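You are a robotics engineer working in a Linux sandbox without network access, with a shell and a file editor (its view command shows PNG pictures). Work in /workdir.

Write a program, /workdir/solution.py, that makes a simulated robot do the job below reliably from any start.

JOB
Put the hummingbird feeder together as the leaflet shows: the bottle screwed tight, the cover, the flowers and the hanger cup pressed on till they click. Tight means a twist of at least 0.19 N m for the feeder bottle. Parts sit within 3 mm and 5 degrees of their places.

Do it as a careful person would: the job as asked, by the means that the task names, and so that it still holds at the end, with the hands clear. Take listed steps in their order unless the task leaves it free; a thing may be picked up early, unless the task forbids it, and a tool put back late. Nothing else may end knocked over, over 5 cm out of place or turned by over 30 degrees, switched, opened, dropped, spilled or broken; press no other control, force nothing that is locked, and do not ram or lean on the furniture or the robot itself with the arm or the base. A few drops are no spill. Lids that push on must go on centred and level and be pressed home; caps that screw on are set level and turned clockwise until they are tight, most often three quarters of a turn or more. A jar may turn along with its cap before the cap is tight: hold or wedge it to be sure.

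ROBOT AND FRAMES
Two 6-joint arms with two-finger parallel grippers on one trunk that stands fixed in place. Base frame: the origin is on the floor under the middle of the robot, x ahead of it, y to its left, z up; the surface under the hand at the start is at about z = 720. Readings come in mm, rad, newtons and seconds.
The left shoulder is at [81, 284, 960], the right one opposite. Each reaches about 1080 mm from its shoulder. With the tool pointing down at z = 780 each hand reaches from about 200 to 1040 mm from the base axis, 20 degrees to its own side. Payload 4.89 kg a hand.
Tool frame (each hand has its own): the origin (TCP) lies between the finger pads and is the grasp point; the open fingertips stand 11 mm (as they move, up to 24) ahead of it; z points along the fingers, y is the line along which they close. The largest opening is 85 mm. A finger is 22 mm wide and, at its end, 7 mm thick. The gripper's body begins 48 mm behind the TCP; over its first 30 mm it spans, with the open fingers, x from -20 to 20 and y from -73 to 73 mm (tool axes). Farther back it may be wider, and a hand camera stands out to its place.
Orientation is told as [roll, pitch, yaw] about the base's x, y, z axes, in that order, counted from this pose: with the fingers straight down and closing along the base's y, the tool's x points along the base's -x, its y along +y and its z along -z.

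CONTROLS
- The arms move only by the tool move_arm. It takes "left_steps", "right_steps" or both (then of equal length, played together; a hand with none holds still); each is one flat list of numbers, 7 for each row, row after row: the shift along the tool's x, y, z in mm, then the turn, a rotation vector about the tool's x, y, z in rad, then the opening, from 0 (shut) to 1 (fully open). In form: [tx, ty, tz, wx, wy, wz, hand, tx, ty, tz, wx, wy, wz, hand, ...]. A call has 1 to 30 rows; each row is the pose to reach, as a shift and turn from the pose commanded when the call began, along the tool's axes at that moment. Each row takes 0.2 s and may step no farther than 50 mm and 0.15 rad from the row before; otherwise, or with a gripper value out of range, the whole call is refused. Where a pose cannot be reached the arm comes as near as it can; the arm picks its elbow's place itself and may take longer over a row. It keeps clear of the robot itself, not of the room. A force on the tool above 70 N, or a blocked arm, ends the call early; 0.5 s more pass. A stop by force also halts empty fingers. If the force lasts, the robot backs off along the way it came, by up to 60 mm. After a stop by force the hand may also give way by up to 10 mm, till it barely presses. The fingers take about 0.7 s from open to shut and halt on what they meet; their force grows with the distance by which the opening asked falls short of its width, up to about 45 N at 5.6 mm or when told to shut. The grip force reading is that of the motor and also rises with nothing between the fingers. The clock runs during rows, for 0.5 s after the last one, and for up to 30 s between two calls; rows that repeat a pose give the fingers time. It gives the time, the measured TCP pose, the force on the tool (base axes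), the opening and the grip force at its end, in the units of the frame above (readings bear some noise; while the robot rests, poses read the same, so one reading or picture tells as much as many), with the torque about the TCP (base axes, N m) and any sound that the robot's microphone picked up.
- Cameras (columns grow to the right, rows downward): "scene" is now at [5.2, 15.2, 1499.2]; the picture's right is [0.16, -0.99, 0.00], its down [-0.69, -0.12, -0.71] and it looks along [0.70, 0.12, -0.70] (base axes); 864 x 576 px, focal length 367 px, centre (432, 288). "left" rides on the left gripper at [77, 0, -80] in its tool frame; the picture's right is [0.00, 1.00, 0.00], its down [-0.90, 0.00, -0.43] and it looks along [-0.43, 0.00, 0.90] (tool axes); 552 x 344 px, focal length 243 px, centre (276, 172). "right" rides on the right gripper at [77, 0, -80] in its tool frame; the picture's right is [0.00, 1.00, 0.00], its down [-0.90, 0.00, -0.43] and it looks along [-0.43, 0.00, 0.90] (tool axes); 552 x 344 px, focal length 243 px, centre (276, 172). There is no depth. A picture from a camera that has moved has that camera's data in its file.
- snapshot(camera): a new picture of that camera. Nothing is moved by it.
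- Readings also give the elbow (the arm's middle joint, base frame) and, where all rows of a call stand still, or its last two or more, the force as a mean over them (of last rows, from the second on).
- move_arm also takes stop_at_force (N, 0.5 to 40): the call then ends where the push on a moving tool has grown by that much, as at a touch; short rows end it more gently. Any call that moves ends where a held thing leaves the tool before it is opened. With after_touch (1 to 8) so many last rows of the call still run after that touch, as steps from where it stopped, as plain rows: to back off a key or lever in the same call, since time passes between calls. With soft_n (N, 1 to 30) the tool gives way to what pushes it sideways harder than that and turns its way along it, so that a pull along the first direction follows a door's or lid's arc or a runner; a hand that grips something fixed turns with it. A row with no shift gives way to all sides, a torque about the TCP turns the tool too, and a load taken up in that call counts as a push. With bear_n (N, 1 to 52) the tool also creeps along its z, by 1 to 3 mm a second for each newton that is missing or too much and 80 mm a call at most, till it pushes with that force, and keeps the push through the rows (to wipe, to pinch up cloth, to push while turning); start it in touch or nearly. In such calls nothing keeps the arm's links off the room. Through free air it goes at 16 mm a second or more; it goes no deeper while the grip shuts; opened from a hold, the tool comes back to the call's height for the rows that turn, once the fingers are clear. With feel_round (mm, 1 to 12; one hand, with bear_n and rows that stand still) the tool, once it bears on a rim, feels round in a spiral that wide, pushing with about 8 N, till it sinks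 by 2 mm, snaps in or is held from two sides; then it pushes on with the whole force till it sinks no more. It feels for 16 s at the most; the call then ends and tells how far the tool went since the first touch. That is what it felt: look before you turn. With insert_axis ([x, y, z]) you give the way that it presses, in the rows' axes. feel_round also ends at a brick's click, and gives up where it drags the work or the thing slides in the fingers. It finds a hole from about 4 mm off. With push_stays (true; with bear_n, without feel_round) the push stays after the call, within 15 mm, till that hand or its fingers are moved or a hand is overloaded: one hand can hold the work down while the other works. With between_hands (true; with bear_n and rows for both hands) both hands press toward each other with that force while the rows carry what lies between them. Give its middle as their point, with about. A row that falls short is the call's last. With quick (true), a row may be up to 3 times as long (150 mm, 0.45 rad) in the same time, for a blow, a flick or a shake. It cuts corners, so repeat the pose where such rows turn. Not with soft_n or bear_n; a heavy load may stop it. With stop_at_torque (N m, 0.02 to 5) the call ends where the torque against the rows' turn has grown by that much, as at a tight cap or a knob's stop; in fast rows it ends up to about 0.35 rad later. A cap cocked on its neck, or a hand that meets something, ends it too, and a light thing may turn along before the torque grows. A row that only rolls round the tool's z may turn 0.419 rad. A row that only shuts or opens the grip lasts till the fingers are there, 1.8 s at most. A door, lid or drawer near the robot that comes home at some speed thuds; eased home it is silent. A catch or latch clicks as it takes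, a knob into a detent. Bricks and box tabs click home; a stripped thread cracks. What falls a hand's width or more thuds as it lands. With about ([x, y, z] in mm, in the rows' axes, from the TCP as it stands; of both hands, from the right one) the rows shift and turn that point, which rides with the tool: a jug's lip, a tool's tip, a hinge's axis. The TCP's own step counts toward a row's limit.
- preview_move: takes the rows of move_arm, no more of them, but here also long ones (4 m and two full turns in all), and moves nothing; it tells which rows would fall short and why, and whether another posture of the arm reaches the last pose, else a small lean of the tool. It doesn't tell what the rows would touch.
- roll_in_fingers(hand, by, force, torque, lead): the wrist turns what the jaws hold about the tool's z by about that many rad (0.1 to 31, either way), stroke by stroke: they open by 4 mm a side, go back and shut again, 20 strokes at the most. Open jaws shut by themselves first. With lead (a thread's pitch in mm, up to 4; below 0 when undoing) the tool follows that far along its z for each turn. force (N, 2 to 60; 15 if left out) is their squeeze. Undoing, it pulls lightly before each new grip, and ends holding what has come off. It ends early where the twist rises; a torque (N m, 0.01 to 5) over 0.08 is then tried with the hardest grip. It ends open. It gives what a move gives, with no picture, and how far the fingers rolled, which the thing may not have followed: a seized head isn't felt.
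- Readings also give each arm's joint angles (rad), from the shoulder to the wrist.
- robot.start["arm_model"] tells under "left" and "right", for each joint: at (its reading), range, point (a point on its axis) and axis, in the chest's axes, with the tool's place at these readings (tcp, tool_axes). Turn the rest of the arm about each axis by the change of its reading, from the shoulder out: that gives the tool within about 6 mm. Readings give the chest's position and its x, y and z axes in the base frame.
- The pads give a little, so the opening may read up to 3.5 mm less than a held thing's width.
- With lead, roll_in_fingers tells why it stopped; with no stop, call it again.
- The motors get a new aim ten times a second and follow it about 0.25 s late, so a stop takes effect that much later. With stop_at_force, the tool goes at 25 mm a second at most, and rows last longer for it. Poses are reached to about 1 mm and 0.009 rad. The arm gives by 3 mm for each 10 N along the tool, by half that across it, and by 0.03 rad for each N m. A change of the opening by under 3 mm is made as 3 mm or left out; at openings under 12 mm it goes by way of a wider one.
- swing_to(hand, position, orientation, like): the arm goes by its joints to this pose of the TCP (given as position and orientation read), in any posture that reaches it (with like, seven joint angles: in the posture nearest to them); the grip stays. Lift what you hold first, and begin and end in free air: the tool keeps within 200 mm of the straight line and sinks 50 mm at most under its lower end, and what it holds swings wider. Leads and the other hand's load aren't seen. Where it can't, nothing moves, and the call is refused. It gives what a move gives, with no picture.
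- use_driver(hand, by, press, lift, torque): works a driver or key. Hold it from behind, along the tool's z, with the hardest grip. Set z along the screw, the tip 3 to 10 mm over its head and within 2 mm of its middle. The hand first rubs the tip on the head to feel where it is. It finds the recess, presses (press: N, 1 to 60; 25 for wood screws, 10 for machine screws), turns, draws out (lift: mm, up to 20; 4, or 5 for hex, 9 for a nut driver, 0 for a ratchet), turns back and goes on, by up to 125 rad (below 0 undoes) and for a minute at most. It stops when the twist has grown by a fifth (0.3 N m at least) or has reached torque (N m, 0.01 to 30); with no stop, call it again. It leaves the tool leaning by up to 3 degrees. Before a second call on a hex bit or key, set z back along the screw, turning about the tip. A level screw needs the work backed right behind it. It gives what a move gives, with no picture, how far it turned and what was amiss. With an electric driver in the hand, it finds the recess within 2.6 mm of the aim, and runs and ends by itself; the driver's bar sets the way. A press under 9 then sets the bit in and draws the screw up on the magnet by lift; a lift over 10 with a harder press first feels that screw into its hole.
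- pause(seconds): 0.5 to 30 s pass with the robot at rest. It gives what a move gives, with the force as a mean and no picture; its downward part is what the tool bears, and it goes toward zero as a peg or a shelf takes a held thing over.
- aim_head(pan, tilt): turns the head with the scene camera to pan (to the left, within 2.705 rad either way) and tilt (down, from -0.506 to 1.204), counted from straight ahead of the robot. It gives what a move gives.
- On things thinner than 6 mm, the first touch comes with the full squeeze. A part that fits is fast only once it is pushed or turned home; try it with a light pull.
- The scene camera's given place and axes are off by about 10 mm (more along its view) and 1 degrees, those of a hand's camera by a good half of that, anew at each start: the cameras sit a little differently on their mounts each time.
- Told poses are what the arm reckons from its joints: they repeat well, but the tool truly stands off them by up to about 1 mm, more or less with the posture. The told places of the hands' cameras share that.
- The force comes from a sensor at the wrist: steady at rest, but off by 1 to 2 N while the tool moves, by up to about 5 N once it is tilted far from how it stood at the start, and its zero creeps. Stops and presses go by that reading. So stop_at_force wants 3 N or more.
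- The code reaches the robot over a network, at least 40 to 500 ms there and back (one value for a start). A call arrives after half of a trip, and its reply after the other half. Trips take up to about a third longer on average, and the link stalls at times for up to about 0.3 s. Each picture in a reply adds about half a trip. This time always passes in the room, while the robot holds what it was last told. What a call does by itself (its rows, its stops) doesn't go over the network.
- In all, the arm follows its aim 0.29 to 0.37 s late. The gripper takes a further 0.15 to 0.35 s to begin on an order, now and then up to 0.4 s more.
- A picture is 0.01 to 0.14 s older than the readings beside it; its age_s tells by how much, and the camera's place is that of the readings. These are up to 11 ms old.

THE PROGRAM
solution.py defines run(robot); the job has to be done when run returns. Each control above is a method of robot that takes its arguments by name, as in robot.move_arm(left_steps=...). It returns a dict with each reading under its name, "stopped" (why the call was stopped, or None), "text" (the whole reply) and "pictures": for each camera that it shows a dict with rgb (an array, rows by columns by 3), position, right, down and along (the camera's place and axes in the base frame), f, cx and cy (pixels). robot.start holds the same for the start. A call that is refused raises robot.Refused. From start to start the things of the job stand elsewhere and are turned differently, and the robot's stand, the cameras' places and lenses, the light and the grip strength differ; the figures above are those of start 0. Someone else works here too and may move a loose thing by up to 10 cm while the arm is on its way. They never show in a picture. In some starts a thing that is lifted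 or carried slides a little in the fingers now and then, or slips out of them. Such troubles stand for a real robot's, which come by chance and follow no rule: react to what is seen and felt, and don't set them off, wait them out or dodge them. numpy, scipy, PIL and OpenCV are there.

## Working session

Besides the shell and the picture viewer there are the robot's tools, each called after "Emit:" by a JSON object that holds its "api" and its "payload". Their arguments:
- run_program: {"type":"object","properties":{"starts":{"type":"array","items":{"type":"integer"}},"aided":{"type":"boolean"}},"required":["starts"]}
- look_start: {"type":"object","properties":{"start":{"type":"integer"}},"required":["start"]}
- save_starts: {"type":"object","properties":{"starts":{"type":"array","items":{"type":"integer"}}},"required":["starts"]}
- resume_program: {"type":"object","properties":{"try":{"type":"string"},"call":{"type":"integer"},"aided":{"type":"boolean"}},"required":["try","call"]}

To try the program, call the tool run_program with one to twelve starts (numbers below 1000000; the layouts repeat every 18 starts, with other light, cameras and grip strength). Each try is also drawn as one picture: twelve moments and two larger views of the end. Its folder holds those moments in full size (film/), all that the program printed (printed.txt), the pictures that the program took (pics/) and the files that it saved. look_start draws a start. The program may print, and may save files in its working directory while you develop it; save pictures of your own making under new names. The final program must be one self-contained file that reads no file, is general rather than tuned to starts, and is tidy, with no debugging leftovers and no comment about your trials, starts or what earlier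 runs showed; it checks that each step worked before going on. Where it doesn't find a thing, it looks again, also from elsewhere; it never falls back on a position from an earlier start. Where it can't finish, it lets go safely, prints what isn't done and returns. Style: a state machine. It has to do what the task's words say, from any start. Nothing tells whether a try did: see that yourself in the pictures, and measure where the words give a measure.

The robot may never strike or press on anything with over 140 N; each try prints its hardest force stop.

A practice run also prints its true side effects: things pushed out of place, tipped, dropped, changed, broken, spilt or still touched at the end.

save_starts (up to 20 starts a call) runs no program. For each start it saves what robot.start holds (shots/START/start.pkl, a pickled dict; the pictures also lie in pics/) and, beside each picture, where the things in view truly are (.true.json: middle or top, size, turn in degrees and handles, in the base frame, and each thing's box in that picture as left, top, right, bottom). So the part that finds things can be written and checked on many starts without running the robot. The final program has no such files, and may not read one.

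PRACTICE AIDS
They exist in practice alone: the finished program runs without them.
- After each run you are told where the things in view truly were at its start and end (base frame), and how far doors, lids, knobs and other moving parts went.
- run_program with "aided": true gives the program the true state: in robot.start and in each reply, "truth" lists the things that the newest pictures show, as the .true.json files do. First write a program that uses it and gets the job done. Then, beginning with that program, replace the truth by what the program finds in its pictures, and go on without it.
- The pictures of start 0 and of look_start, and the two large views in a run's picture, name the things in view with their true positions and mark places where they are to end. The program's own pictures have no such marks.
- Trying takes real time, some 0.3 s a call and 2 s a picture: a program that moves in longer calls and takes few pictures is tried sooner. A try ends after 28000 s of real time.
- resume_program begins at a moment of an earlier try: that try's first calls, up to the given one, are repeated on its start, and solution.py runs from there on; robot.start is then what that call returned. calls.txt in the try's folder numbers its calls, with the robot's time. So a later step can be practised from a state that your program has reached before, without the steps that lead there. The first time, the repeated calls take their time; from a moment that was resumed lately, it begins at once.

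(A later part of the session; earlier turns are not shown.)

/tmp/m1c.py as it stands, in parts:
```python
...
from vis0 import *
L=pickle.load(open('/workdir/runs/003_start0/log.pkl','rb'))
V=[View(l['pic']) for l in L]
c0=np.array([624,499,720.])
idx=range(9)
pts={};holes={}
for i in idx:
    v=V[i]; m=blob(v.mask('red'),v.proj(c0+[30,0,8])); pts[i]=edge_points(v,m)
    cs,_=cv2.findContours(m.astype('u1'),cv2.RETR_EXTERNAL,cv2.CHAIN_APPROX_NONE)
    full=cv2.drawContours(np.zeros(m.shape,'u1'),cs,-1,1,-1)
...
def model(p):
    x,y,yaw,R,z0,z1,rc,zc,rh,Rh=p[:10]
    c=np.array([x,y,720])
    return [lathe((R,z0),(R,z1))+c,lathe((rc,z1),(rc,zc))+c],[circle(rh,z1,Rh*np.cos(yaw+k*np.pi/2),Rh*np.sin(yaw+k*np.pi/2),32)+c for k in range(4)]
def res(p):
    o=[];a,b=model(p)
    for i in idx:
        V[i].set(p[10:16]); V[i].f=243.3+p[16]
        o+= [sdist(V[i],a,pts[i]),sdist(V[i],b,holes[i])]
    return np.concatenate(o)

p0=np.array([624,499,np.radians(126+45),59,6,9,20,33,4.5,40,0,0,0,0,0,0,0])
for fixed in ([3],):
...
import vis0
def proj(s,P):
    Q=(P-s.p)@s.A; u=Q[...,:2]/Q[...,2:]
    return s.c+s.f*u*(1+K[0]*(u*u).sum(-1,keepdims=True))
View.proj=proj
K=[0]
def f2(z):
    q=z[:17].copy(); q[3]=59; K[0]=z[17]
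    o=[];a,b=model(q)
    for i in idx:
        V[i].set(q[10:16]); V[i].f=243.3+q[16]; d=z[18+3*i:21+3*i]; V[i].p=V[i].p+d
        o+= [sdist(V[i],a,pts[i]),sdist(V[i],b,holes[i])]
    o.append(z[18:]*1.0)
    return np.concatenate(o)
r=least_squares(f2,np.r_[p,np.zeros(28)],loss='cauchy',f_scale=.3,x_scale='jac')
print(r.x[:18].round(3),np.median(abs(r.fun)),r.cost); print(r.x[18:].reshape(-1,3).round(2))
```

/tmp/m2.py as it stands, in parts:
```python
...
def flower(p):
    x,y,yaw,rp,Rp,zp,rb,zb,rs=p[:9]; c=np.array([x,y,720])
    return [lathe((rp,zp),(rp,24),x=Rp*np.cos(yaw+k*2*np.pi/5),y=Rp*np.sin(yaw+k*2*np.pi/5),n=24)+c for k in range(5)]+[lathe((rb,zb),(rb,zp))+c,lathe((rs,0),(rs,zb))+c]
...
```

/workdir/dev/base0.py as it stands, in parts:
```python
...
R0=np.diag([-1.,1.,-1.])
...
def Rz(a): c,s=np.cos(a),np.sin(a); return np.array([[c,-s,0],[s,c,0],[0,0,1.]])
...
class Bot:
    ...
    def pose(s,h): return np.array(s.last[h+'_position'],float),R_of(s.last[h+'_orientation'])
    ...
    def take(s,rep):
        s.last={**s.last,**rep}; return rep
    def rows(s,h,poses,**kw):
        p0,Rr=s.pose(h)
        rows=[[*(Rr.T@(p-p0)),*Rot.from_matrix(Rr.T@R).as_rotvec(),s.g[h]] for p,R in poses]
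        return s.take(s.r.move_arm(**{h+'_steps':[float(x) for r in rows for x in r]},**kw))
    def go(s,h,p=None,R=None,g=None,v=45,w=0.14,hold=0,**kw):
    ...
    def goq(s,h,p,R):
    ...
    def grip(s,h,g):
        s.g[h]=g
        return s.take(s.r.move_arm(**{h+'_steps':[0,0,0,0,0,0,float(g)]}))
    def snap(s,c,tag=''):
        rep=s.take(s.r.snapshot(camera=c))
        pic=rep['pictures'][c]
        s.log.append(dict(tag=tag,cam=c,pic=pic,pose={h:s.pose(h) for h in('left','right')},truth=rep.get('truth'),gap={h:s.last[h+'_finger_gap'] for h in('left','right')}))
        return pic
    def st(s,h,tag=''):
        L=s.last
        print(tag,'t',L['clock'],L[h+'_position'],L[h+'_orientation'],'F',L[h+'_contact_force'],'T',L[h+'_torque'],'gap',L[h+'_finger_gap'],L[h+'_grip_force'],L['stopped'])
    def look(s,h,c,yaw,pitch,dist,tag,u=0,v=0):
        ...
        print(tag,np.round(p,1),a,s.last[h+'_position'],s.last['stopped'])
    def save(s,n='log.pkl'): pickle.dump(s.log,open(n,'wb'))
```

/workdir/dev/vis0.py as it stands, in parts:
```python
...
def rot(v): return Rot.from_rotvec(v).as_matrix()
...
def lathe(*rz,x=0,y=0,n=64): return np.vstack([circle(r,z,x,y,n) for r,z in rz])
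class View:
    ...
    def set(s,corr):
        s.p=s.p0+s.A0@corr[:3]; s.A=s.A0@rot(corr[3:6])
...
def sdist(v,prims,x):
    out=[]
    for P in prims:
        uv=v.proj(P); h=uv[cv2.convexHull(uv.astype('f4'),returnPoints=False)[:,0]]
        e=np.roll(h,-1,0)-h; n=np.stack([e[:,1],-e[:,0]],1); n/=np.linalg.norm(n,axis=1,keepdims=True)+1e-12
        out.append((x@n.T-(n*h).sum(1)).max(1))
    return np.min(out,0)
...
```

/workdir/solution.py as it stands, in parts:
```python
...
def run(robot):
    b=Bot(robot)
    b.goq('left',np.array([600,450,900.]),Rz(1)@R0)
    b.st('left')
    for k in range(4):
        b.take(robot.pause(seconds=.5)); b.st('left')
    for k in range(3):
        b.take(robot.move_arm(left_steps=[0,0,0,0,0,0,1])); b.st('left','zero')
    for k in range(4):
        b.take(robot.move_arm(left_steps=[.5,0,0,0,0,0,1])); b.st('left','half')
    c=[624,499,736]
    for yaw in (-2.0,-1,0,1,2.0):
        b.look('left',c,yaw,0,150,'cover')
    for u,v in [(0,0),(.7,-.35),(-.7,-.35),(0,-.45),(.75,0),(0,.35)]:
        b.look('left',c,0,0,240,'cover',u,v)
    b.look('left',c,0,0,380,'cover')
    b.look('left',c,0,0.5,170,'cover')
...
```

Emit:
{"api": "run_program", "payload": {"starts": [0], "aided": true}}

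```text
start 0: the program ran to its end; ended at 134 s after 80 calls; force stops 0; side effects: none; picture: runs/004_start0/film.png
truly, at the start (base frame, mm): feeder dish middle [889.0, 127.0, 733.0], turned -84.0 degrees; feeder cover middle [624.0, 499.0, 736.0], turned 126.0 degrees; feeder flower middle [762.0, 29.0, 732.0], turned 82.0 degrees; feeder flower middle [931.0, -176.0, 732.0], turned 179.0 degrees; feeder flower middle [880.0, -151.0, 732.0], turned -11.0 degrees; feeder flower middle [672.0, -232.0, 732.0], turned 130.0 degrees; feeder bottle middle [685.0, 131.0, 748.0], turned -125.0 degrees; hanger cup middle [800.0, 313.0, 744.0], turned -146.0 degrees; flower block middle [725.0, -115.0, 729.0], turned -90.0 degrees; bottle block middle [860.0, -70.0, 732.0], turned -90.0 degrees
truly, at the end (base frame, mm): feeder dish middle [889.0, 127.0, 733.0], turned -84.0 degrees; feeder cover middle [624.0, 499.0, 736.0], turned 126.0 degrees; feeder flower middle [762.0, 29.0, 732.0], turned 82.0 degrees; feeder flower middle [931.0, -176.0, 732.0], turned 179.0 degrees; feeder flower middle [880.0, -151.0, 732.0], turned -11.0 degrees; feeder flower middle [672.0, -232.0, 732.0], turned 130.0 degrees; feeder bottle middle [685.0, 131.0, 748.0], turned -125.0 degrees; hanger cup middle [800.0, 313.0, 744.0], turned -146.0 degrees; flower block middle [725.0, -115.0, 729.0], turned -90.0 degrees; bottle block middle [860.0, -70.0, 732.0], turned -90.0 degrees
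8.8 510.4 791. ] [619.4, 510.3, 791.5] [619.4, 510.2, 791.3] None
cover [597.8 499.  872. ] [597.7, 498.5, 871.9] [598.0, 498.8, 871.9] None
cover [673.4 331.  908.1] [673.0, 331.1, 907.5] [673.0, 331.2, 907.6] None
cover [673.4 667.  908.1] [673.3, 667.0, 908.2] [673.3, 667.0, 908.1] None
cover [695.  499.  918.4] [694.9, 499.6, 918.8] [694.9, 499.7, 918.8] None
cover [597.8 319.  872. ] [598.1, 318.1, 872.3] [598.1, 318.2, 872.3] None
cover [522.2 499.  835.9] [522.2, 499.2, 834.8] [522.4, 498.8, 835.1] None
cover [537.6 499.  998. ] [537.6, 498.7, 998.3] [537.9, 498.7, 998.1] None
cover [662.4 499.  798.2] [662.7, 500.0, 798.3] [662.7, 500.0, 798.2] None
cover [592.4 499.  801.9] [592.8, 499.2, 802.4] [592.7, 499.0, 802.2] None
touch t 115.1 [519.9, 349.7, 744.0] [0.0, -0.002, 0.007] F [-0.1, -0.5, 0.9] T [0.05, -0.02, 0.01] gap 0.0 32.3 stopped in row 6 (left hand): the force on the tool changed by as much as was asked; the commanded pose now lies on the row's line, as far along as the tool got
 t 116.5 [519.8, 349.7, 744.0] [0.0, -0.002, 0.007] F [-0.2, 0.0, -0.1] T [0.05, -0.02, 0.01] gap 0.0 32.9 None
zero t 117.8 [519.8, 349.7, 744.0] [0.0, -0.002, 0.007] F [-0.2, 0.0, 0.3] T [0.05, -0.02, 0.02] gap 0.0 32.5 None
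push t 119.1 [519.9, 349.7, 744.0] [0.0, -0.002, 0.007] F [-0.2, 0.2, 2.8] T [-0.01, 0.07, 0.02] gap 0.0 32.8 None
push t 120.4 [519.9, 349.7, 744.0] [0.0, -0.002, 0.007] F [-1.2, 0.0, 5.9] T [0.02, 0.06, 0.03] gap 0.0 33.1 None
push t 121.7 [519.9, 349.7, 744.0] [0.0, -0.002, 0.007] F [-1.9, 0.3, 8.5] T [-0.02, 0.07, 0.04] gap 0.0 32.2 None
push t 123.0 [519.9, 349.7, 744.0] [0.0, -0.002, 0.007] F [-2.6, 0.1, 10.9] T [0.0, 0.08, 0.02] gap 0.0 32.9 None
back t 124.3 [519.9, 349.7, 744.0] [0.0, -0.002, 0.007] F [-1.9, 0.1, 8.7] T [0.0, 0.07, 0.02] gap 0.0 33.0 None
back t 125.5 [519.9, 349.7, 744.0] [0.0, -0.002, 0.007] F [-1.4, -0.2, 5.8] T [0.04, 0.03, 0.03] gap 0.0 32.2 None
back t 126.8 [519.9, 349.7, 744.0] [0.0, -0.002, 0.007] F [-0.6, 0.2, 2.9] T [-0.01, 0.02, 0.01] gap 0.0 32.4 None
back t 128.1 [519.9, 349.7, 744.0] [0.0, -0.002, 0.007] F [0.2, -0.1, 0.2] T [0.04, 0.02, 0.01] gap 0.0 32.2 None
back t 129.4 [519.8, 349.6, 745.1] [0.0, -0.002, 0.007] F [0.2, -0.1, 0.1] T [0.06, 0.01, 0.01] gap 0.0 33.0 None
back t 130.7 [519.7, 350.0, 746.2] [0.0, -0.002, 0.007] F [0.2, -0.2, -0.4] T [0.05, 0.01, 0.01] gap 0.0 32.7 None
back t 131.9 [519.8, 349.7, 747.1] [0.0, -0.002, 0.007] F [0.5, 0.4, -0.3] T [-0.02, 0.08, 0.01] gap 0.0 32.5 None
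```

```bash
cd /workdir; head -18 runs/004_start0/printed.txt | cut -c1-150; python3 -c "
import pickle,numpy as np
from scipy.spatial.transform import Rotation as Rot
np.set_printoptions(suppress=True,linewidth=200,precision=2)
L=pickle.load(open('runs/004_start0/log.pkl','rb'))
for l in L[:14]:
    p,R=l['pose'][l['cam']]; c=l['pic']
    A=np.stack([c['right'],c['down'],c['along']],1)
    print(l['cam'],p,R.T@(c['position']-p),Rot.from_matrix(R.T@A).as_rotvec()*1000)
"
python3 - <<'E'
s=open('/tmp/m1b.py').read().replace('003_start0','004_start0').replace('idx=range(9)','idx=range(14)').replace('c0+[30,0,8]','c0+[-30,0,8]')
s=s[:s.index("p0=np.array([624")]
s+='''
def proj(s,P):
    Q=(P-s.p)@s.A; u=Q[...,:2]/Q[...,2:]
    return s.c+s.f*u*(1+K[0]*(u*u).sum(-1,keepdims=True))
View.proj=proj
K=[0]
p0=np.array([624,499,np.radians(126+45),59,7.5,12,20.5,33,4.5,40,3,-3,-6,-.017,.008,0,0,0])
for fixed in ([3,6,7,16,17],[3,6,7,17],[3,6,7,16],[3,6,7],[6,7,16,17]):
  free=[k for k in range(18) if k not in fixed]
  p=p0.copy()
  def f(z):
    q=p.copy(); q[free]=z; K[0]=q[17]; return res(q)
  for fs in (2,.3): 
    r=least_squares(f,p[free],loss='cauchy',f_scale=fs,x_scale='jac'); p[free]=r.x
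  np.set_printoptions(suppress=True,linewidth=200)
  print(p.round(3),np.median(abs(r.fun)).round(3),round(r.cost))
  a,b=model(p)
  print(' ',np.array([np.median(abs(sdist(V[i],a,pts[i]))) for i in idx]).round(2),np.array([np.median((sdist(V[i],a,pts[i]))) for i in idx]).round(2))
'''
open('/tmp/m1c.py','w').write(s)
E
python3 /tmp/m1c.py
```

```text
 t 2.7 [600.0, 450.0, 899.5] [0.0, 0.002, 1.002] F [0.1, -0.4, 0.1] T [0.09, 0.0, 0.01] gap 85.2 0.1 None
 t 4.1 [599.8, 450.1, 899.8] [0.0, 0.0, 1.0] F [-0.2, -0.2, 0.2] T [0.06, -0.04, 0.02] gap 85.2 0.1 None
 t 5.5 [599.8, 450.1, 899.7] [0.0, 0.0, 1.0] F [0.0, -0.3, 0.3] T [0.08, -0.01, 0.01] gap 85.2 0.0 None
 t 6.9 [599.8, 450.1, 899.7] [0.0, 0.0, 1.0] F [0.3, -0.3, 0.2] T [0.07, 0.03, 0.01] gap 85.2 0.1 None
 t 8.3 [599.8, 450.1, 899.7] [0.0, 0.0, 1.0] F [-0.1, -0.5, 0.4] T [0.09, -0.03, 0.0] gap 85.2 0.0 None
zero t 9.6 [599.8, 450.1, 899.7] [0.0, 0.0, 1.0] F [0.0, -0.1, 0.2] T [0.04, -0.01, 0.01] gap 85.2 0.1 None
zero t 10.9 [599.8, 450.1, 899.7] [0.0, 0.0, 1.0] F [-0.2, 0.2, 0.3] T [0.0, -0.05, 0.01] gap 85.2 0.1 None
zero t 12.2 [599.8, 450.1, 899.7] [0.0, 0.0, 1.0] F [-0.2, 0.0, 0.4] T [0.04, -0.04, 0.01] gap 85.2 0.0 None
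half t 13.5 [599.8, 450.1, 899.7] [0.0, 0.0, 1.0] F [-0.3, -0.6, 0.1] T [0.11, -0.05, 0.01] gap 85.2 0.1 None
half t 14.8 [600.0, 449.4, 899.6] [0.0, 0.0, 1.0] F [-0.3, -0.3, 0.2] T [0.07, -0.04, 0.0] gap 85.2 0.2 None
half t 16.1 [599.1, 449.0, 899.9] [0.0, 0.0, 1.0] F [0.0, -0.2, -0.2] T [0.05, -0.01, 0.0] gap 85.2 0.1 None
half t 17.4 [599.1, 449.0, 899.9] [0.0, 0.0, 1.0] F [0.3, -0.4, -0.2] T [0.08, 0.04, 0.0] gap 85.2 0.0 None
cover [618.8 487.6 791. ] [618.9, 487.9, 790.9] [618.8, 487.9, 790.9] None
cover [630.8 488.5 791. ] [630.9, 488.3, 790.7] [630.9, 488.3, 790.8] None
cover [636.5 499.  791. ] [636.7, 498.7, 791.1] [636.8, 498.6, 791.1] None
cover [630.8 509.5 791. ] [630.2, 509.8, 791.1] [630.3, 509.7, 791.0] None
cover [618.8 510.4 791. ] [619.4, 510.3, 791.5] [619.4, 510.2, 791.3] None
cover [597.8 499.  872. ] [597.7, 498.5, 871.9] [598.0, 498.8, 871.9] None
left [618.8 487.9 790.9] [ 76.39  -0.36 -80.61] [-345.8  -347.3  1542.61]
left [630.9 488.3 790.8] [ 77.08  -0.84 -80.4 ] [-349.26 -346.6  1542.51]
left [636.8 498.6 791.1] [ 77.92  -0.06 -80.19] [-351.25 -347.94 1543.3 ]
left [630.3 509.7 791. ] [ 77.45   1.   -80.51] [-349.79 -350.22 1543.61]
left [619.4 510.2 791.3] [ 76.84   0.67 -80.15] [-349.22 -351.25 1541.84]
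left [598.  498.8 871.9] [ 77.7   -0.02 -80.4 ] [-351.52 -347.4  1543.06]
left [673.  331.2 907.6] [ 77.8   -0.22 -80.9 ] [-351.31 -347.5  1543.29]
left [673.3 667.  908.1] [ 77.7   -0.12 -80.4 ] [-351.61 -347.32 1543.01]
left [694.9 499.7 918.8] [ 77.6   -0.22 -80.3 ] [-351.44 -347.7  1543.05]
left [598.1 318.2 872.3] [ 77.7   -0.12 -80.6 ] [-351.73 -347.69 1543.74]
left [522.4 498.8 835.1] [ 77.54  -0.32 -80.85] [-349.71 -347.33 1543.01]
left [537.9 498.7 998.1] [ 77.72  -0.12 -80.39] [-351.69 -348.19 1543.16]
left [662.7 500.  798.2] [ 77.71  -0.14 -80.14] [-350.63 -348.19 1541.99]
left [592.7 499.  802.2] [ 77.6   -0.48 -80.79] [-351.04 -348.56 1544.01]
[623.495 498.826   2.991  59.      7.491  11.687  20.5    33.      4.576  40.596   2.987  -2.292  -6.204  -0.012   0.009   0.002   0.      0.   ] 0.362 516
  [0.32 0.22 0.35 0.22 0.29 0.22 0.4  1.22 0.66 0.42 0.58 0.25 0.3  0.27] [-0.08 -0.15  0.03 -0.    0.01  0.15 -0.11 -1.08  0.66 -0.23 -0.54  0.06  0.27  0.16]
[623.485 498.814   2.99   59.      7.535  11.972  20.5    33.      4.601  40.647   3.352  -2.399  -4.329  -0.012   0.007   0.002  -3.042   0.   ] 0.343 492
  [0.3  0.28 0.36 0.24 0.29 0.4  0.36 0.46 0.69 0.33 0.33 0.26 0.33 0.25] [-0.15 -0.25 -0.08 -0.1  -0.08  0.4  -0.   -0.22  0.69 -0.08 -0.16  0.26  0.31  0.1 ]
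[623.486 498.818   2.99   59.      7.507  11.621  20.5    33.      4.57   40.571   3.269  -2.553  -5.861  -0.013   0.008   0.002   0.     -0.006] 0.337 495
  [0.31 0.26 0.35 0.23 0.28 0.17 0.39 0.64 0.72 0.3  0.47 0.16 0.27 0.29] [-0.13 -0.22 -0.06 -0.08 -0.05  0.14  0.16 -0.18  0.72 -0.02 -0.41  0.01  0.2   0.15]
[623.485 498.815   2.99   59.      7.518  11.886  20.5    33.      4.591  40.625   3.33   -2.483  -4.719  -0.013   0.007   0.002  -2.213  -0.002] 0.339 490
  [0.3  0.28 0.36 0.24 0.29 0.31 0.37 0.5  0.72 0.32 0.36 0.18 0.3  0.26] [-0.15 -0.25 -0.09 -0.1  -0.08  0.31  0.07 -0.19  0.72 -0.02 -0.22  0.16  0.27  0.12]
[623.477 498.808   2.99   59.744   9.508  11.345  20.5    33.      4.602  40.988   3.331  -2.69   -7.735  -0.013   0.008   0.002   0.      0.   ] 0.286 479
  [0.28 0.21 0.31 0.22 0.26 0.18 0.4  0.48 0.24 0.29 0.22 0.19 0.21 0.63] [-0.06 -0.16 -0.04 -0.03 -0.01  0.05 -0.24 -0.4   0.18 -0.11 -0.18 -0.1   0.11  0.5 ]
```

```bash
cd /workdir; python3 - <<'E'
s=open('/tmp/m1c.py').read()
s=s.replace("c0=np.array([624,499,720.])","""c0=np.array([624,499,720.])
import os
if os.environ.get('TOOL'):
    for v,l in zip(V,L):
        p,R=l['pose']['left']; v.p0=p+R@[77.1,0,-80.4]; v.A0=R@rot([-.349,-.349,1.543]); v.set(np.zeros(6))
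""")
s=s.replace("lathe((R,z0),(R,z1))","lathe((R,z0),(R,z1-CH[0]),(R-CH[0],z1))").replace("K=[0]","K=[0];CH=[1.]").replace("K[0]=q[17];","K[0]=q[17]; CH[0]=q[18];").replace("0,0,0])\nfor","0,0,0,1])\nfor").replace("range(18)","range(19)")
s=s.replace("([3,6,7,16,17],[3,6,7,17],[3,6,7,16],[3,6,7],[6,7,16,17])","([3,6,7,16,17],[6,7,16,17],[6,7])")
open('/tmp/m1d.py','w').write(s)
E
python3 /tmp/m1d.py; TOOL=1 python3 /tmp/m1d.py
```

```text
[623.484 498.813   2.991  59.      7.523  12.728  20.5    33.      4.76   40.454   2.871  -2.44   -5.92   -0.012   0.01    0.002   0.      0.      1.383] 0.334 495
  [0.33 0.2  0.26 0.24 0.27 0.21 0.36 1.43 0.69 0.37 0.52 0.21 0.33 0.23] [-0.06 -0.11  0.02  0.01  0.04  0.17 -0.01 -1.21  0.69 -0.14 -0.46  0.07  0.32  0.08]
[623.466 498.795   2.99   59.892   9.966  12.708  20.5    33.      4.845  40.934   3.327  -2.856  -7.803  -0.014   0.008   0.001   0.      0.      1.737] 0.238 429
  [0.28 0.19 0.21 0.25 0.24 0.14 0.42 0.47 0.2  0.27 0.19 0.16 0.21 0.43] [-0.07 -0.14 -0.02 -0.04  0.    0.05 -0.2  -0.35  0.12 -0.06 -0.14 -0.09  0.11  0.29]
[623.465 498.796   2.99   59.864   9.901  12.71   20.5    33.      4.844  40.922   3.33   -2.859  -7.623  -0.014   0.008   0.001  -0.171  -0.      1.713] 0.238 429
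  [0.28 0.19 0.22 0.25 0.24 0.14 0.4  0.46 0.22 0.27 0.19 0.15 0.21 0.43] [-0.08 -0.15 -0.03 -0.04 -0.01  0.06 -0.18 -0.34  0.14 -0.04 -0.13 -0.07  0.12  0.27]
[624.186 498.734   2.99   59.      7.18   12.455  20.5    33.      4.713  40.493   2.423  -2.585  -5.86   -0.013   0.013   0.003   0.      0.      1.126] 0.336 495
  [0.35 0.26 0.17 0.2  0.33 0.19 0.38 1.4  0.58 0.43 0.61 0.26 0.31 0.22] [-0.07 -0.    0.03 -0.03  0.07  0.17 -0.16 -1.31  0.58 -0.2  -0.48  0.08  0.26 -0.01]
[624.166 498.721   2.989  59.925   9.807  12.492  20.5    33.      4.838  40.994   2.9    -3.114  -7.762  -0.016   0.011   0.003   0.      0.      1.587] 0.228 424
  [0.33 0.2  0.14 0.19 0.27 0.14 0.46 0.47 0.16 0.24 0.18 0.16 0.2  0.47] [-0.09 -0.    0.04 -0.06  0.09  0.04 -0.4  -0.4   0.08 -0.08 -0.16 -0.09  0.05  0.22]
[624.163 498.719   2.989  59.799   9.49   12.492  20.5    33.      4.834  40.935   2.922  -3.146  -7.086  -0.016   0.01    0.003  -0.498  -0.001   1.497] 0.229 420
  [0.32 0.2  0.13 0.18 0.26 0.15 0.4  0.46 0.22 0.26 0.17 0.16 0.2  0.46] [-0.11 -0.05  0.   -0.1   0.06  0.08 -0.28 -0.36  0.17 -0.   -0.11 -0.04  0.06  0.18]
```

```bash
cd /workdir; python3 - <<'E'
s=open('/workdir/dev/base0.py').read()
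s=s.replace("L[h+'_grip_force'],L['stopped'])","L[h+'_grip_force'],(L['stopped'] or '')[:90],s.extra)")
s=s.replace("        s.last={**s.last,**rep}; return rep","""        s.last={**s.last,**rep}
        s.extra=[l for l in rep['text'].split('\\n') if not l.startswith(('clock','left_','right_','chest','head','left joints','right joints','stopped in'))]
        return rep""")
s=s.replace("    def save(s","""    def truth(s,c='scene',names=None):
        s.snap(c)
        T=s.last['truth']
        for t in T:
            if names and any(n in t['name'] for n in names): print('   TRUE',t['name'],t['centre'],t['yaw'],t['tilt'],t['foot_top_z'])
        return T
    def step(s,h,d,n=1,**kw):
        p,R=s.pose(h); d=R.T@np.array(d,float)
        return s.take(s.r.move_arm(**{h+'_steps':[float(x) for k in range(1,n+1) for x in (*(d*k/n),0,0,0,s.g[h])]},**kw))
    def save(s""")
open('/workdir/dev/base0.py','w').write(s)
E
cat dev/base0.py > solution.py; cat >> solution.py <<'E'
def run(robot):
    b=Bot(robot); h='left'
    b.goq(h,np.array([520,450,800.]),R0)
    for g in (1,.8,.6,.4,.2):
        b.grip(h,g); b.go(h,[520,450,752]); b.go(h,[520,450,725],v=5,stop_at_force=4); b.st(h,'touch'); b.go(h,[520,450,760])
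    b.go(h,[600,420,850],g=.8)
    b.go(h,[905,396,830]); b.truth(h,['cover'])
    b.go(h,[910,396,756]); b.grip(h,0); b.st(h,'grip')
    b.go(h,[910,396,800]); b.go(h,[678,305,800]); b.st(h,'over'); b.truth(h,['cover','dish'])
    b.go(h,[678,305,786]); b.go(h,[678,305,765],v=3,stop_at_force=4); b.st(h,'touch')
    for k in range(16):
        b.step(h,[0,0,-1.2]); b.st(h,'push')
        if b.extra or b.last[h+'_contact_force'][2]>50: break
    b.truth(h,['cover','dish'])
    b.grip(h,.8); b.go(h,[678,305,830]); b.truth(h,['cover','dish'])
    b.go(h,[600,420,900])
    h='right'
    b.goq(h,np.array([739,-87,800.]),R0); b.grip(h,.6); b.truth(h,['flower'])
    b.go(h,[739,-87,756]); b.snap(h,'pre'); b.grip(h,0.25);  b.st(h,'grip'); b.snap(h,'grip'); b.grip(h,0);  b.st(h,'grip')
    b.go(h,[739,-87,800]); b.truth(h,['flower'])
    b.save()
E
```

```text
(no output)
```

Emit:
{"api": "run_program", "payload": {"starts": [8], "aided": true}}

```text
start 8: the program ran to its end; ended at 64 s after 60 calls; force stops 0; side effects: hf flower is still touched; picture: runs/005_start8/film.png
truly, at the start (base frame, mm): feeder dish middle [678.0, 305.0, 733.0], turned 107.0 degrees; feeder cover middle [910.0, 396.0, 736.0], turned 71.0 degrees; feeder flower middle [883.0, 41.0, 732.0], turned 91.0 degrees; feeder flower middle [739.0, -87.0, 732.0], turned 47.0 degrees; feeder flower middle [1022.0, 233.0, 732.0], turned 122.0 degrees; feeder flower middle [886.0, -94.0, 732.0], turned 55.0 degrees; feeder bottle middle [737.0, 33.0, 748.0], turned 11.0 degrees; hanger cup middle [855.0, 532.0, 744.0], turned -114.0 degrees; flower block middle [825.0, -15.0, 729.0], turned -90.0 degrees
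truly, at the end (base frame, mm): feeder dish middle [679.0, 304.0, 733.0], turned 107.0 degrees; feeder cover middle [679.0, 304.0, 756.0], turned 63.0 degrees; feeder flower middle [883.0, 41.0, 732.0], turned 91.0 degrees; feeder flower middle [739.0, -87.0, 775.0], turned 47.0 degrees; feeder flower middle [1022.0, 233.0, 732.0], turned 122.0 degrees; feeder flower middle [886.0, -94.0, 732.0], turned 55.0 degrees; feeder bottle middle [737.0, 33.0, 748.0], turned 11.0 degrees; hanger cup middle [855.0, 532.0, 744.0], turned -114.0 degrees; flower block middle [825.0, -15.0, 729.0], turned -90.0 degrees; bottle block middle [960.0, 30.0, 732.0], turned -90.0 degrees
[0.9, 0.4, 7.3] T [-0.05, 0.05, 0.0] gap 41.2 52.6  []
push t 41.3 [678.8, 305.4, 776.6] [0.002, -0.002, -0.004] F [-1.3, 0.3, 9.6] T [-0.06, 0.07, 0.0] gap 41.2 52.5  []
push t 42.2 [678.9, 305.4, 776.5] [0.002, -0.004, -0.004] F [-0.3, 0.5, 13.5] T [-0.04, 0.1, 0.0] gap 41.2 52.0  []
push t 43.1 [679.0, 305.3, 776.5] [0.002, -0.004, -0.004] F [-0.7, 0.9, 16.0] T [-0.07, 0.15, 0.01] gap 41.2 52.0  []
push t 44.0 [679.0, 305.3, 776.4] [0.002, -0.004, -0.004] F [-1.7, 1.1, 18.2] T [-0.07, 0.14, 0.01] gap 41.2 52.2  []
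push t 44.8 [679.1, 305.3, 776.4] [0.002, -0.004, -0.004] F [-2.3, 1.0, 20.7] T [-0.05, 0.16, 0.0] gap 41.2 52.2  []
push t 45.7 [679.1, 305.3, 776.3] [0.002, -0.004, -0.004] F [-2.9, 1.1, 22.8] T [-0.05, 0.17, 0.0] gap 41.2 52.3  []
push t 46.5 [679.3, 305.4, 776.2] [0.004, -0.005, -0.002] F [-4.3, 1.2, 27.3] T [-0.03, 0.18, 0.04] gap 41.2 52.4  []
push t 47.4 [679.6, 305.5, 775.7] [0.004, -0.005, 0.0] F [-4.4, 1.3, 26.4] T [-0.05, 0.15, 0.12] gap 41.2 51.9  []
push t 48.5 [679.7, 305.3, 774.5] [0.004, -0.004, 0.007] F [-4.4, 1.1, 27.6] T [-0.02, 0.12, 0.22] gap 41.2 52.0  []
push t 49.3 [679.7, 305.2, 774.0] [0.003, -0.005, 0.002] F [-2.6, 1.5, 29.0] T [-0.09, 0.15, 0.05] gap 40.9 50.2  []
push t 50.2 [679.3, 305.3, 773.2] [0.001, -0.003, 0.0] F [-3.4, 1.6, 29.5] T [-0.16, 0.26, 0.03] gap 40.9 49.8  ['heard: snap']
   TRUE feeder dish [678.0, 304.0, 733.0] 107.0 0 [720.0, 746.0]
   TRUE feeder cover [678.0, 304.0, 756.0] 63.0 0 [739.0, 772.0]
   TRUE feeder dish [679.0, 304.0, 733.0] 107.0 0 [720.0, 746.0]
   TRUE feeder cover [679.0, 304.0, 756.0] 63.0 0 [739.0, 772.0]
   TRUE feeder flower [883.0, 41.0, 732.0] 91.0 0 [720.0, 744.0]
   TRUE feeder flower [739.0, -87.0, 732.0] 47.0 0 [720.0, 744.0]
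   TRUE feeder flower [1022.0, 233.0, 732.0] 122.0 0 [720.0, 744.0]
   TRUE feeder flower [886.0, -94.0, 732.0] 55.0 0 [720.0, 744.0]
   TRUE flower block [825.0, -15.0, 729.0] -90.0 0 [720.0, 738.0]
grip t 61.7 [738.5, -86.4, 756.9] [0.0, 0.002, -0.002] F [1.0, 0.1, 0.6] T [-0.02, 0.14, 0.02] gap 29.0 42.9  []
grip t 63.3 [738.5, -86.4, 756.9] [0.0, 0.002, -0.002] F [1.0, 0.2, 0.6] T [-0.03, 0.14, 0.02] gap 29.0 54.4  []
   TRUE feeder flower [883.0, 41.0, 732.0] 91.0 0 [720.0, 744.0]
   TRUE feeder flower [739.0, -87.0, 775.0] 47.0 2 [763.0, 788.0]
   TRUE feeder flower [1022.0, 233.0, 732.0] 122.0 0 [720.0, 744.0]
   TRUE feeder flower [886.0, -94.0, 732.0] 55.0 0 [720.0, 744.0]
   TRUE flower block [825.0, -15.0, 729.0] -90.0 0 [720.0, 738.0]
```

```bash
cd /workdir; cat runs/*_start8/printed.txt | cut -c1-260 | sed 's/stopped in row.*was a//'
```

```text
touch t 6.0 [520.1, 450.1, 730.5] [0.0, 0.002, -0.004] F [0.3, 0.2, -0.2] T [-0.02, 0.03, 0.0] gap 85.1 0.1 sked; the c []
touch t 11.1 [520.0, 450.1, 736.4] [0.0, 0.002, -0.004] F [0.3, -0.3, 0.2] T [0.03, 0.01, 0.0] gap 68.3 0.0 sked; the c []
touch t 15.6 [520.8, 450.1, 740.2] [0.0, 0.002, -0.004] F [0.4, -0.5, 0.9] T [0.03, 0.02, 0.0] gap 51.2 0.0 sked; the c []
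touch t 20.0 [519.6, 449.9, 742.9] [0.0, 0.002, -0.004] F [0.2, -0.7, 1.0] T [0.04, -0.02, 0.0] gap 34.3 0.0 sked; the c []
touch t 24.4 [520.4, 449.9, 743.9] [0.0, 0.002, -0.004] F [0.4, 0.2, 0.1] T [-0.03, 0.05, 0.01] gap 17.2 0.1 sked; the c []
   TRUE feeder cover [910.0, 396.0, 736.0] 71.0 0 [720.0, 753.0]
grip t 32.4 [910.7, 395.8, 756.4] [0.002, -0.002, -0.004] F [0.1, 0.2, -0.4] T [-0.03, -0.01, 0.0] gap 41.9 54.2  []
over t 35.2 [677.9, 304.2, 800.5] [0.003, -0.002, -0.004] F [0.1, 0.3, -1.0] T [-0.04, 0.03, 0.01] gap 41.6 52.2  []
   TRUE feeder dish [678.0, 305.0, 733.0] 107.0 0 [720.0, 746.0]
   TRUE feeder cover [677.0, 304.0, 781.0] 66.0 0 [764.0, 797.0]
touch t 37.9 [678.5, 305.5, 776.7] [0.002, -0.002, -0.004] F [-0.1, 0.1, 0.8] T [-0.06, -0.04, -0.01] gap 41.2 52.0 sked; the c []
push t 38.7 [678.6, 305.6, 776.7] [0.002, -0.002, -0.004] F [-0.2, 0.2, 2.4] T [-0.04, -0.03, 0.0] gap 41.2 52.1  []
push t 39.6 [678.7, 305.6, 776.6] [0.002, -0.002, -0.004] F [-0.5, 0.3, 4.9] T [-0.05, 0.01, 0.01] gap 41.2 51.9  []
push t 40.5 [678.6, 305.5, 776.6] [0.002, -0.004, -0.004] F [0.9, 0.4, 7.3] T [-0.05, 0.05, 0.0] gap 41.2 52.6  []
push t 41.3 [678.8, 305.4, 776.6] [0.002, -0.002, -0.004] F [-1.3, 0.3, 9.6] T [-0.06, 0.07, 0.0] gap 41.2 52.5  []
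push t 42.2 [678.9, 305.4, 776.5] [0.002, -0.004, -0.004] F [-0.3, 0.5, 13.5] T [-0.04, 0.1, 0.0] gap 41.2 52.0  []
push t 43.1 [679.0, 305.3, 776.5] [0.002, -0.004, -0.004] F [-0.7, 0.9, 16.0] T [-0.07, 0.15, 0.01] gap 41.2 52.0  []
push t 44.0 [679.0, 305.3, 776.4] [0.002, -0.004, -0.004] F [-1.7, 1.1, 18.2] T [-0.07, 0.14, 0.01] gap 41.2 52.2  []
push t 44.8 [679.1, 305.3, 776.4] [0.002, -0.004, -0.004] F [-2.3, 1.0, 20.7] T [-0.05, 0.16, 0.0] gap 41.2 52.2  []
push t 45.7 [679.1, 305.3, 776.3] [0.002, -0.004, -0.004] F [-2.9, 1.1, 22.8] T [-0.05, 0.17, 0.0] gap 41.2 52.3  []
push t 46.5 [679.3, 305.4, 776.2] [0.004, -0.005, -0.002] F [-4.3, 1.2, 27.3] T [-0.03, 0.18, 0.04] gap 41.2 52.4  []
push t 47.4 [679.6, 305.5, 775.7] [0.004, -0.005, 0.0] F [-4.4, 1.3, 26.4] T [-0.05, 0.15, 0.12] gap 41.2 51.9  []
push t 48.5 [679.7, 305.3, 774.5] [0.004, -0.004, 0.007] F [-4.4, 1.1, 27.6] T [-0.02, 0.12, 0.22] gap 41.2 52.0  []
push t 49.3 [679.7, 305.2, 774.0] [0.003, -0.005, 0.002] F [-2.6, 1.5, 29.0] T [-0.09, 0.15, 0.05] gap 40.9 50.2  []
push t 50.2 [679.3, 305.3, 773.2] [0.001, -0.003, 0.0] F [-3.4, 1.6, 29.5] T [-0.16, 0.26, 0.03] gap 40.9 49.8  ['heard: snap']
   TRUE feeder dish [678.0, 304.0, 733.0] 107.0 0 [720.0, 746.0]
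   TRUE feeder cover [678.0, 304.0, 756.0] 63.0 0 [739.0, 772.0]
   TRUE feeder dish [679.0, 304.0, 733.0] 107.0 0 [720.0, 746.0]
   TRUE feeder cover [679.0, 304.0, 756.0] 63.0 0 [739.0, 772.0]
   TRUE feeder flower [883.0, 41.0, 732.0] 91.0 0 [720.0, 744.0]
   TRUE feeder flower [739.0, -87.0, 732.0] 47.0 0 [720.0, 744.0]
   TRUE feeder flower [1022.0, 233.0, 732.0] 122.0 0 [720.0, 744.0]
   TRUE feeder flower [886.0, -94.0, 732.0] 55.0 0 [720.0, 744.0]
   TRUE flower block [825.0, -15.0, 729.0] -90.0 0 [720.0, 738.0]
grip t 61.7 [738.5, -86.4, 756.9] [0.0, 0.002, -0.002] F [1.0, 0.1, 0.6] T [-0.02, 0.14, 0.02] gap 29.0 42.9  []
grip t 63.3 [738.5, -86.4, 756.9] [0.0, 0.002, -0.002] F [1.0, 0.2, 0.6] T [-0.03, 0.14, 0.02] gap 29.0 54.4  []
   TRUE feeder flower [883.0, 41.0, 732.0] 91.0 0 [720.0, 744.0]
   TRUE feeder flower [739.0, -87.0, 775.0] 47.0 2 [763.0, 788.0]
   TRUE feeder flower [1022.0, 233.0, 732.0] 122.0 0 [720.0, 744.0]
   TRUE feeder flower [886.0, -94.0, 732.0] 55.0 0 [720.0, 744.0]
   TRUE flower block [825.0, -15.0, 729.0] -90.0 0 [720.0, 738.0]
```

```bash
cd /workdir
cat dev/base0.py > solution.py; cat >> solution.py <<'E'
def press(b,h,n=22,fmax=48,d=1.5):
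    for k in range(n):
        b.step(h,[0,0,-d]); b.st(h,'push')
        if b.extra or b.last[h+'_contact_force'][2]>fmax: break
def get(T,n): return [t for t in T if n in t['name']]
def run(robot):
    b=Bot(robot); h='left'
    a=np.radians(107+30+60); u=np.array([np.cos(a),np.sin(a),0]); R=Rz(a-np.pi/2)@R0
    g=np.array([678,305,0])+55*u
    b.goq(h,g+[0,0,800],R); b.grip(h,.22); b.snap(h,'dish')
    b.go(h,g+[0,0,758],v=10,stop_at_force=6); b.st(h,'down'); b.grip(h,0); b.st(h,'grip')
    b.go(h,g+[0,0,790]); b.truth(h,['dish']); b.st(h)
    S=np.array([570,100,0]); g=S+55*u
    b.go(h,g+[0,0,790]); b.go(h,g+[0,0,750],v=5,stop_at_force=4); b.st(h,'down'); b.grip(h,.2); b.go(h,g+[0,0,830]); S=np.array(get(b.truth(h,['dish']),'dish')[0]['centre'])*[1,1,0]
    b.goq(h,np.array([905,396,830]),Rz(.15)@R0); b.grip(h,.8); b.truth(h,['cover'])
    b.go(h,[910,396,756]); b.grip(h,0); b.st(h,'grip')
    b.go(h,[910,396,800]); b.go(h,S+[0,0,800]); b.st(h,'over'); b.truth(h,['cover','dish'])
    b.go(h,S+[0,0,786]); b.go(h,S+[0,0,765],v=3,stop_at_force=4); b.st(h,'touch')
    b.take(robot.move_arm(left_steps=[0]*7*15,bear_n=45)); b.st(h,'bear')
    b.truth(h,['cover','dish'])
    b.grip(h,.8); b.go(h,S+[0,0,830]); c=get(b.truth(h,['cover','dish']),'cover')[0]
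    b.go(h,[600,420,900])
    h='right'
    b.goq(h,np.array([739,-87,800.]),R0); b.grip(h,.6); b.truth(h,['flower'])
    b.go(h,[739,-87,757]); b.grip(h,0);  b.st(h,'grip')
    b.go(h,[739,-87,830]); b.truth(h,['flower'])
    angs=np.radians(c['yaw']+45+90*np.arange(4)); a=angs[np.argmin(np.cos(angs))]
    g=np.array(c['centre'])*[1,1,0]+41*np.array([np.cos(a),np.sin(a),0]); print(g)
    b.goq(h,g+[0,0,830],Rz(a%(2*np.pi)-np.pi)@R0); b.go(h,g+[0,0,794]); b.truth(h,['flower'])
    b.go(h,g+[0,0,770],v=2,stop_at_force=3); b.st(h,'touch');b.truth(h,['flower'])
    press(b,h); b.truth(h,['flower']); b.grip(h,.55); b.go(h,g+[0,0,830]); b.truth(h,['flower','cover'])
    b.save()
E
```

```text
(no output)
```

Emit:
{"api": "run_program", "payload": {"starts": [8], "aided": true}}

```text
start 8: the program ran to its end; ended at 65 s after 49 calls; force stops 0; side effects: none; picture: runs/006_start8/film.png
truly, at the start (base frame, mm): feeder dish middle [678.0, 305.0, 733.0], turned 107.0 degrees; feeder cover middle [910.0, 396.0, 736.0], turned 71.0 degrees; feeder flower middle [883.0, 41.0, 732.0], turned 91.0 degrees; feeder flower middle [739.0, -87.0, 732.0], turned 47.0 degrees; feeder flower middle [1022.0, 233.0, 732.0], turned 122.0 degrees; feeder flower middle [886.0, -94.0, 732.0], turned 55.0 degrees; feeder bottle middle [737.0, 33.0, 748.0], turned 11.0 degrees; hanger cup middle [855.0, 532.0, 744.0], turned -114.0 degrees; flower block middle [825.0, -15.0, 729.0], turned -90.0 degrees
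truly, at the end (base frame, mm): feeder dish middle [573.0, 99.0, 733.0], turned 105.0 degrees; feeder cover middle [573.0, 99.0, 756.0], turned 70.0 degrees; feeder flower middle [536.0, 82.0, 754.0], turned 72.0 degrees; feeder flower middle [1022.0, 233.0, 732.0], turned 122.0 degrees; feeder bottle middle [737.0, 33.0, 748.0], turned 11.0 degrees; flower block middle [825.0, -15.0, 729.0], turned -90.0 degrees; bottle block middle [960.0, 30.0, 732.0], turned -90.0 degrees
.002, -0.002] F [1.0, 0.4, 0.6] T [-0.07, 0.13, 0.01] gap 29.0 54.7  []
   TRUE feeder flower [883.0, 41.0, 732.0] 91.0 0 [720.0, 744.0]
   TRUE feeder flower [739.0, -87.0, 805.0] 47.0 0 [793.0, 817.0]
   TRUE feeder flower [1022.0, 233.0, 732.0] 122.0 0 [720.0, 744.0]
   TRUE feeder flower [886.0, -94.0, 732.0] 55.0 0 [720.0, 744.0]
   TRUE flower block [825.0, -15.0, 729.0] -90.0 0 [720.0, 738.0]
[534.84138073  80.67265127   0.        ]
   TRUE feeder flower [883.0, 41.0, 732.0] 91.0 0 [720.0, 744.0]
   TRUE feeder flower [536.0, 81.0, 768.0] 72.0 0 [756.0, 780.0]
   TRUE feeder flower [1022.0, 233.0, 732.0] 122.0 0 [720.0, 744.0]
   TRUE feeder flower [886.0, -94.0, 732.0] 55.0 0 [720.0, 744.0]
   TRUE flower block [825.0, -15.0, 729.0] -90.0 0 [720.0, 738.0]
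touch t 58.4 [535.7, 80.8, 780.7] [-0.002, 0.0, 0.434] F [1.0, 0.8, 1.6] T [-0.12, 0.16, 0.02] gap 29.0 55.2 stopped in row 9 (right hand): the force on the tool changed by as much as was asked; the  []
   TRUE feeder flower [883.0, 41.0, 732.0] 91.0 0 [720.0, 744.0]
   TRUE feeder flower [536.0, 81.0, 755.0] 72.0 0 [743.0, 768.0]
   TRUE feeder flower [1022.0, 233.0, 732.0] 122.0 0 [720.0, 744.0]
   TRUE feeder flower [886.0, -94.0, 732.0] 55.0 0 [720.0, 744.0]
   TRUE flower block [825.0, -15.0, 729.0] -90.0 0 [720.0, 738.0]
push t 59.4 [535.8, 80.9, 780.6] [0.0, -0.002, 0.434] F [0.7, 0.5, 5.0] T [-0.09, 0.15, 0.02] gap 29.0 54.9  []
push t 60.2 [536.1, 81.1, 780.5] [0.0, -0.002, 0.434] F [0.6, 0.1, 7.2] T [-0.07, 0.18, 0.01] gap 29.0 54.9  []
push t 61.1 [535.9, 81.3, 780.4] [-0.002, -0.004, 0.434] F [1.5, 0.6, 8.9] T [-0.14, 0.16, 0.02] gap 29.0 54.4  []
push t 62.0 [535.8, 81.2, 779.4] [0.002, -0.002, 0.434] F [-0.8, -0.9, 10.7] T [-0.15, 0.23, 0.02] gap 29.0 54.8  ['heard: snap']
   TRUE feeder flower [883.0, 41.0, 732.0] 91.0 0 [720.0, 744.0]
   TRUE feeder flower [536.0, 82.0, 754.0] 72.0 0 [742.0, 766.0]
   TRUE feeder flower [1022.0, 233.0, 732.0] 122.0 0 [720.0, 744.0]
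   TRUE feeder flower [886.0, -94.0, 732.0] 55.0 0 [720.0, 744.0]
   TRUE flower block [825.0, -15.0, 729.0] -90.0 0 [720.0, 738.0]
   TRUE feeder cover [573.0, 99.0, 756.0] 70.0 0 [739.0, 772.0]
   TRUE feeder flower [883.0, 41.0, 732.0] 91.0 0 [720.0, 744.0]
   TRUE feeder flower [536.0, 82.0, 754.0] 72.0 0 [742.0, 766.0]
   TRUE feeder flower [1022.0, 233.0, 732.0] 122.0 0 [720.0, 744.0]
   TRUE feeder flower [886.0, -94.0, 732.0] 55.0 0 [720.0, 744.0]
   TRUE flower block [825.0, -15.0, 729.0] -90.0 0 [720.0, 738.0]
```

```bash
cd /workdir; cat runs/006_start8/printed.txt | cut -c1-260 | sed 's/stopped in row.*was a//' | grep -v -E 'block|1022|88[36].0' | head -36
```

```text
down t 8.8 [625.5, 288.7, 757.6] [-0.004, -0.004, 1.868] F [0.2, -0.2, 0.1] T [0.02, 0.04, 0.0] gap 18.8 0.1  []
grip t 10.3 [625.5, 288.7, 757.6] [-0.002, -0.004, 1.868] F [0.3, 0.1, 0.2] T [-0.02, 0.07, 0.0] gap 3.3 50.5  []
   TRUE feeder dish [679.0, 304.0, 766.0] 106.0 0 [753.0, 779.0]
 t 11.2 [625.1, 288.8, 789.8] [0.0, -0.004, 1.868] F [0.3, -0.3, -0.8] T [0.02, 0.08, 0.0] gap 3.3 50.3  ['taken']
down t 15.7 [517.5, 83.8, 757.5] [-0.002, -0.004, 1.868] F [0.4, -0.5, 0.4] T [0.03, 0.03, 0.01] gap 3.3 49.4 sked; the c []
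   TRUE feeder dish [571.0, 99.0, 733.0] 106.0 0 [720.0, 746.0]
   TRUE feeder cover [910.0, 396.0, 736.0] 71.0 0 [720.0, 753.0]
grip t 29.2 [910.4, 395.6, 755.6] [0.005, 0.002, 0.15] F [-0.2, -0.1, 0.5] T [0.01, 0.09, 0.0] gap 40.9 54.0  []
over t 33.0 [570.0, 98.6, 800.5] [0.007, 0.0, 0.15] F [0.8, 0.6, -0.9] T [-0.1, 0.13, -0.01] gap 40.9 53.8  []
   TRUE feeder dish [571.0, 99.0, 733.0] 106.0 0 [720.0, 746.0]
   TRUE feeder cover [569.0, 98.0, 781.0] 71.0 0 [765.0, 798.0]
touch t 35.8 [571.6, 99.2, 776.2] [0.005, 0.0, 0.15] F [0.2, 0.2, 0.1] T [-0.05, 0.03, 0.01] gap 40.9 54.1 sked; the c []
bear t 39.5 [572.3, 98.7, 774.2] [0.005, -0.005, 0.152] F [-10.4, 5.5, 44.0] T [0.04, 0.27, 0.12] gap 40.9 54.3  ['heard: snap']
   TRUE feeder dish [571.0, 98.0, 733.0] 106.0 0 [720.0, 746.0]
   TRUE feeder cover [571.0, 98.0, 756.0] 70.0 0 [739.0, 772.0]
   TRUE feeder dish [572.0, 98.0, 733.0] 106.0 0 [720.0, 746.0]
   TRUE feeder cover [572.0, 98.0, 756.0] 70.0 0 [739.0, 772.0]
   TRUE feeder flower [739.0, -87.0, 732.0] 47.0 0 [720.0, 744.0]
grip t 51.8 [739.0, -87.3, 757.4] [0.0, 0.002, -0.002] F [1.0, 0.4, 0.6] T [-0.07, 0.13, 0.01] gap 29.0 54.7  []
   TRUE feeder flower [739.0, -87.0, 805.0] 47.0 0 [793.0, 817.0]
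[534.84138073  80.67265127   0.        ]
   TRUE feeder flower [536.0, 81.0, 768.0] 72.0 0 [756.0, 780.0]
touch t 58.4 [535.7, 80.8, 780.7] [-0.002, 0.0, 0.434] F [1.0, 0.8, 1.6] T [-0.12, 0.16, 0.02] gap 29.0 55.2 sked; the  []
   TRUE feeder flower [536.0, 81.0, 755.0] 72.0 0 [743.0, 768.0]
push t 59.4 [535.8, 80.9, 780.6] [0.0, -0.002, 0.434] F [0.7, 0.5, 5.0] T [-0.09, 0.15, 0.02] gap 29.0 54.9  []
push t 60.2 [536.1, 81.1, 780.5] [0.0, -0.002, 0.434] F [0.6, 0.1, 7.2] T [-0.07, 0.18, 0.01] gap 29.0 54.9  []
push t 61.1 [535.9, 81.3, 780.4] [-0.002, -0.004, 0.434] F [1.5, 0.6, 8.9] T [-0.14, 0.16, 0.02] gap 29.0 54.4  []
push t 62.0 [535.8, 81.2, 779.4] [0.002, -0.002, 0.434] F [-0.8, -0.9, 10.7] T [-0.15, 0.23, 0.02] gap 29.0 54.8  ['heard: snap']
   TRUE feeder flower [536.0, 82.0, 754.0] 72.0 0 [742.0, 766.0]
   TRUE feeder cover [573.0, 99.0, 756.0] 70.0 0 [739.0, 772.0]
   TRUE feeder flower [536.0, 82.0, 754.0] 72.0 0 [742.0, 766.0]
```

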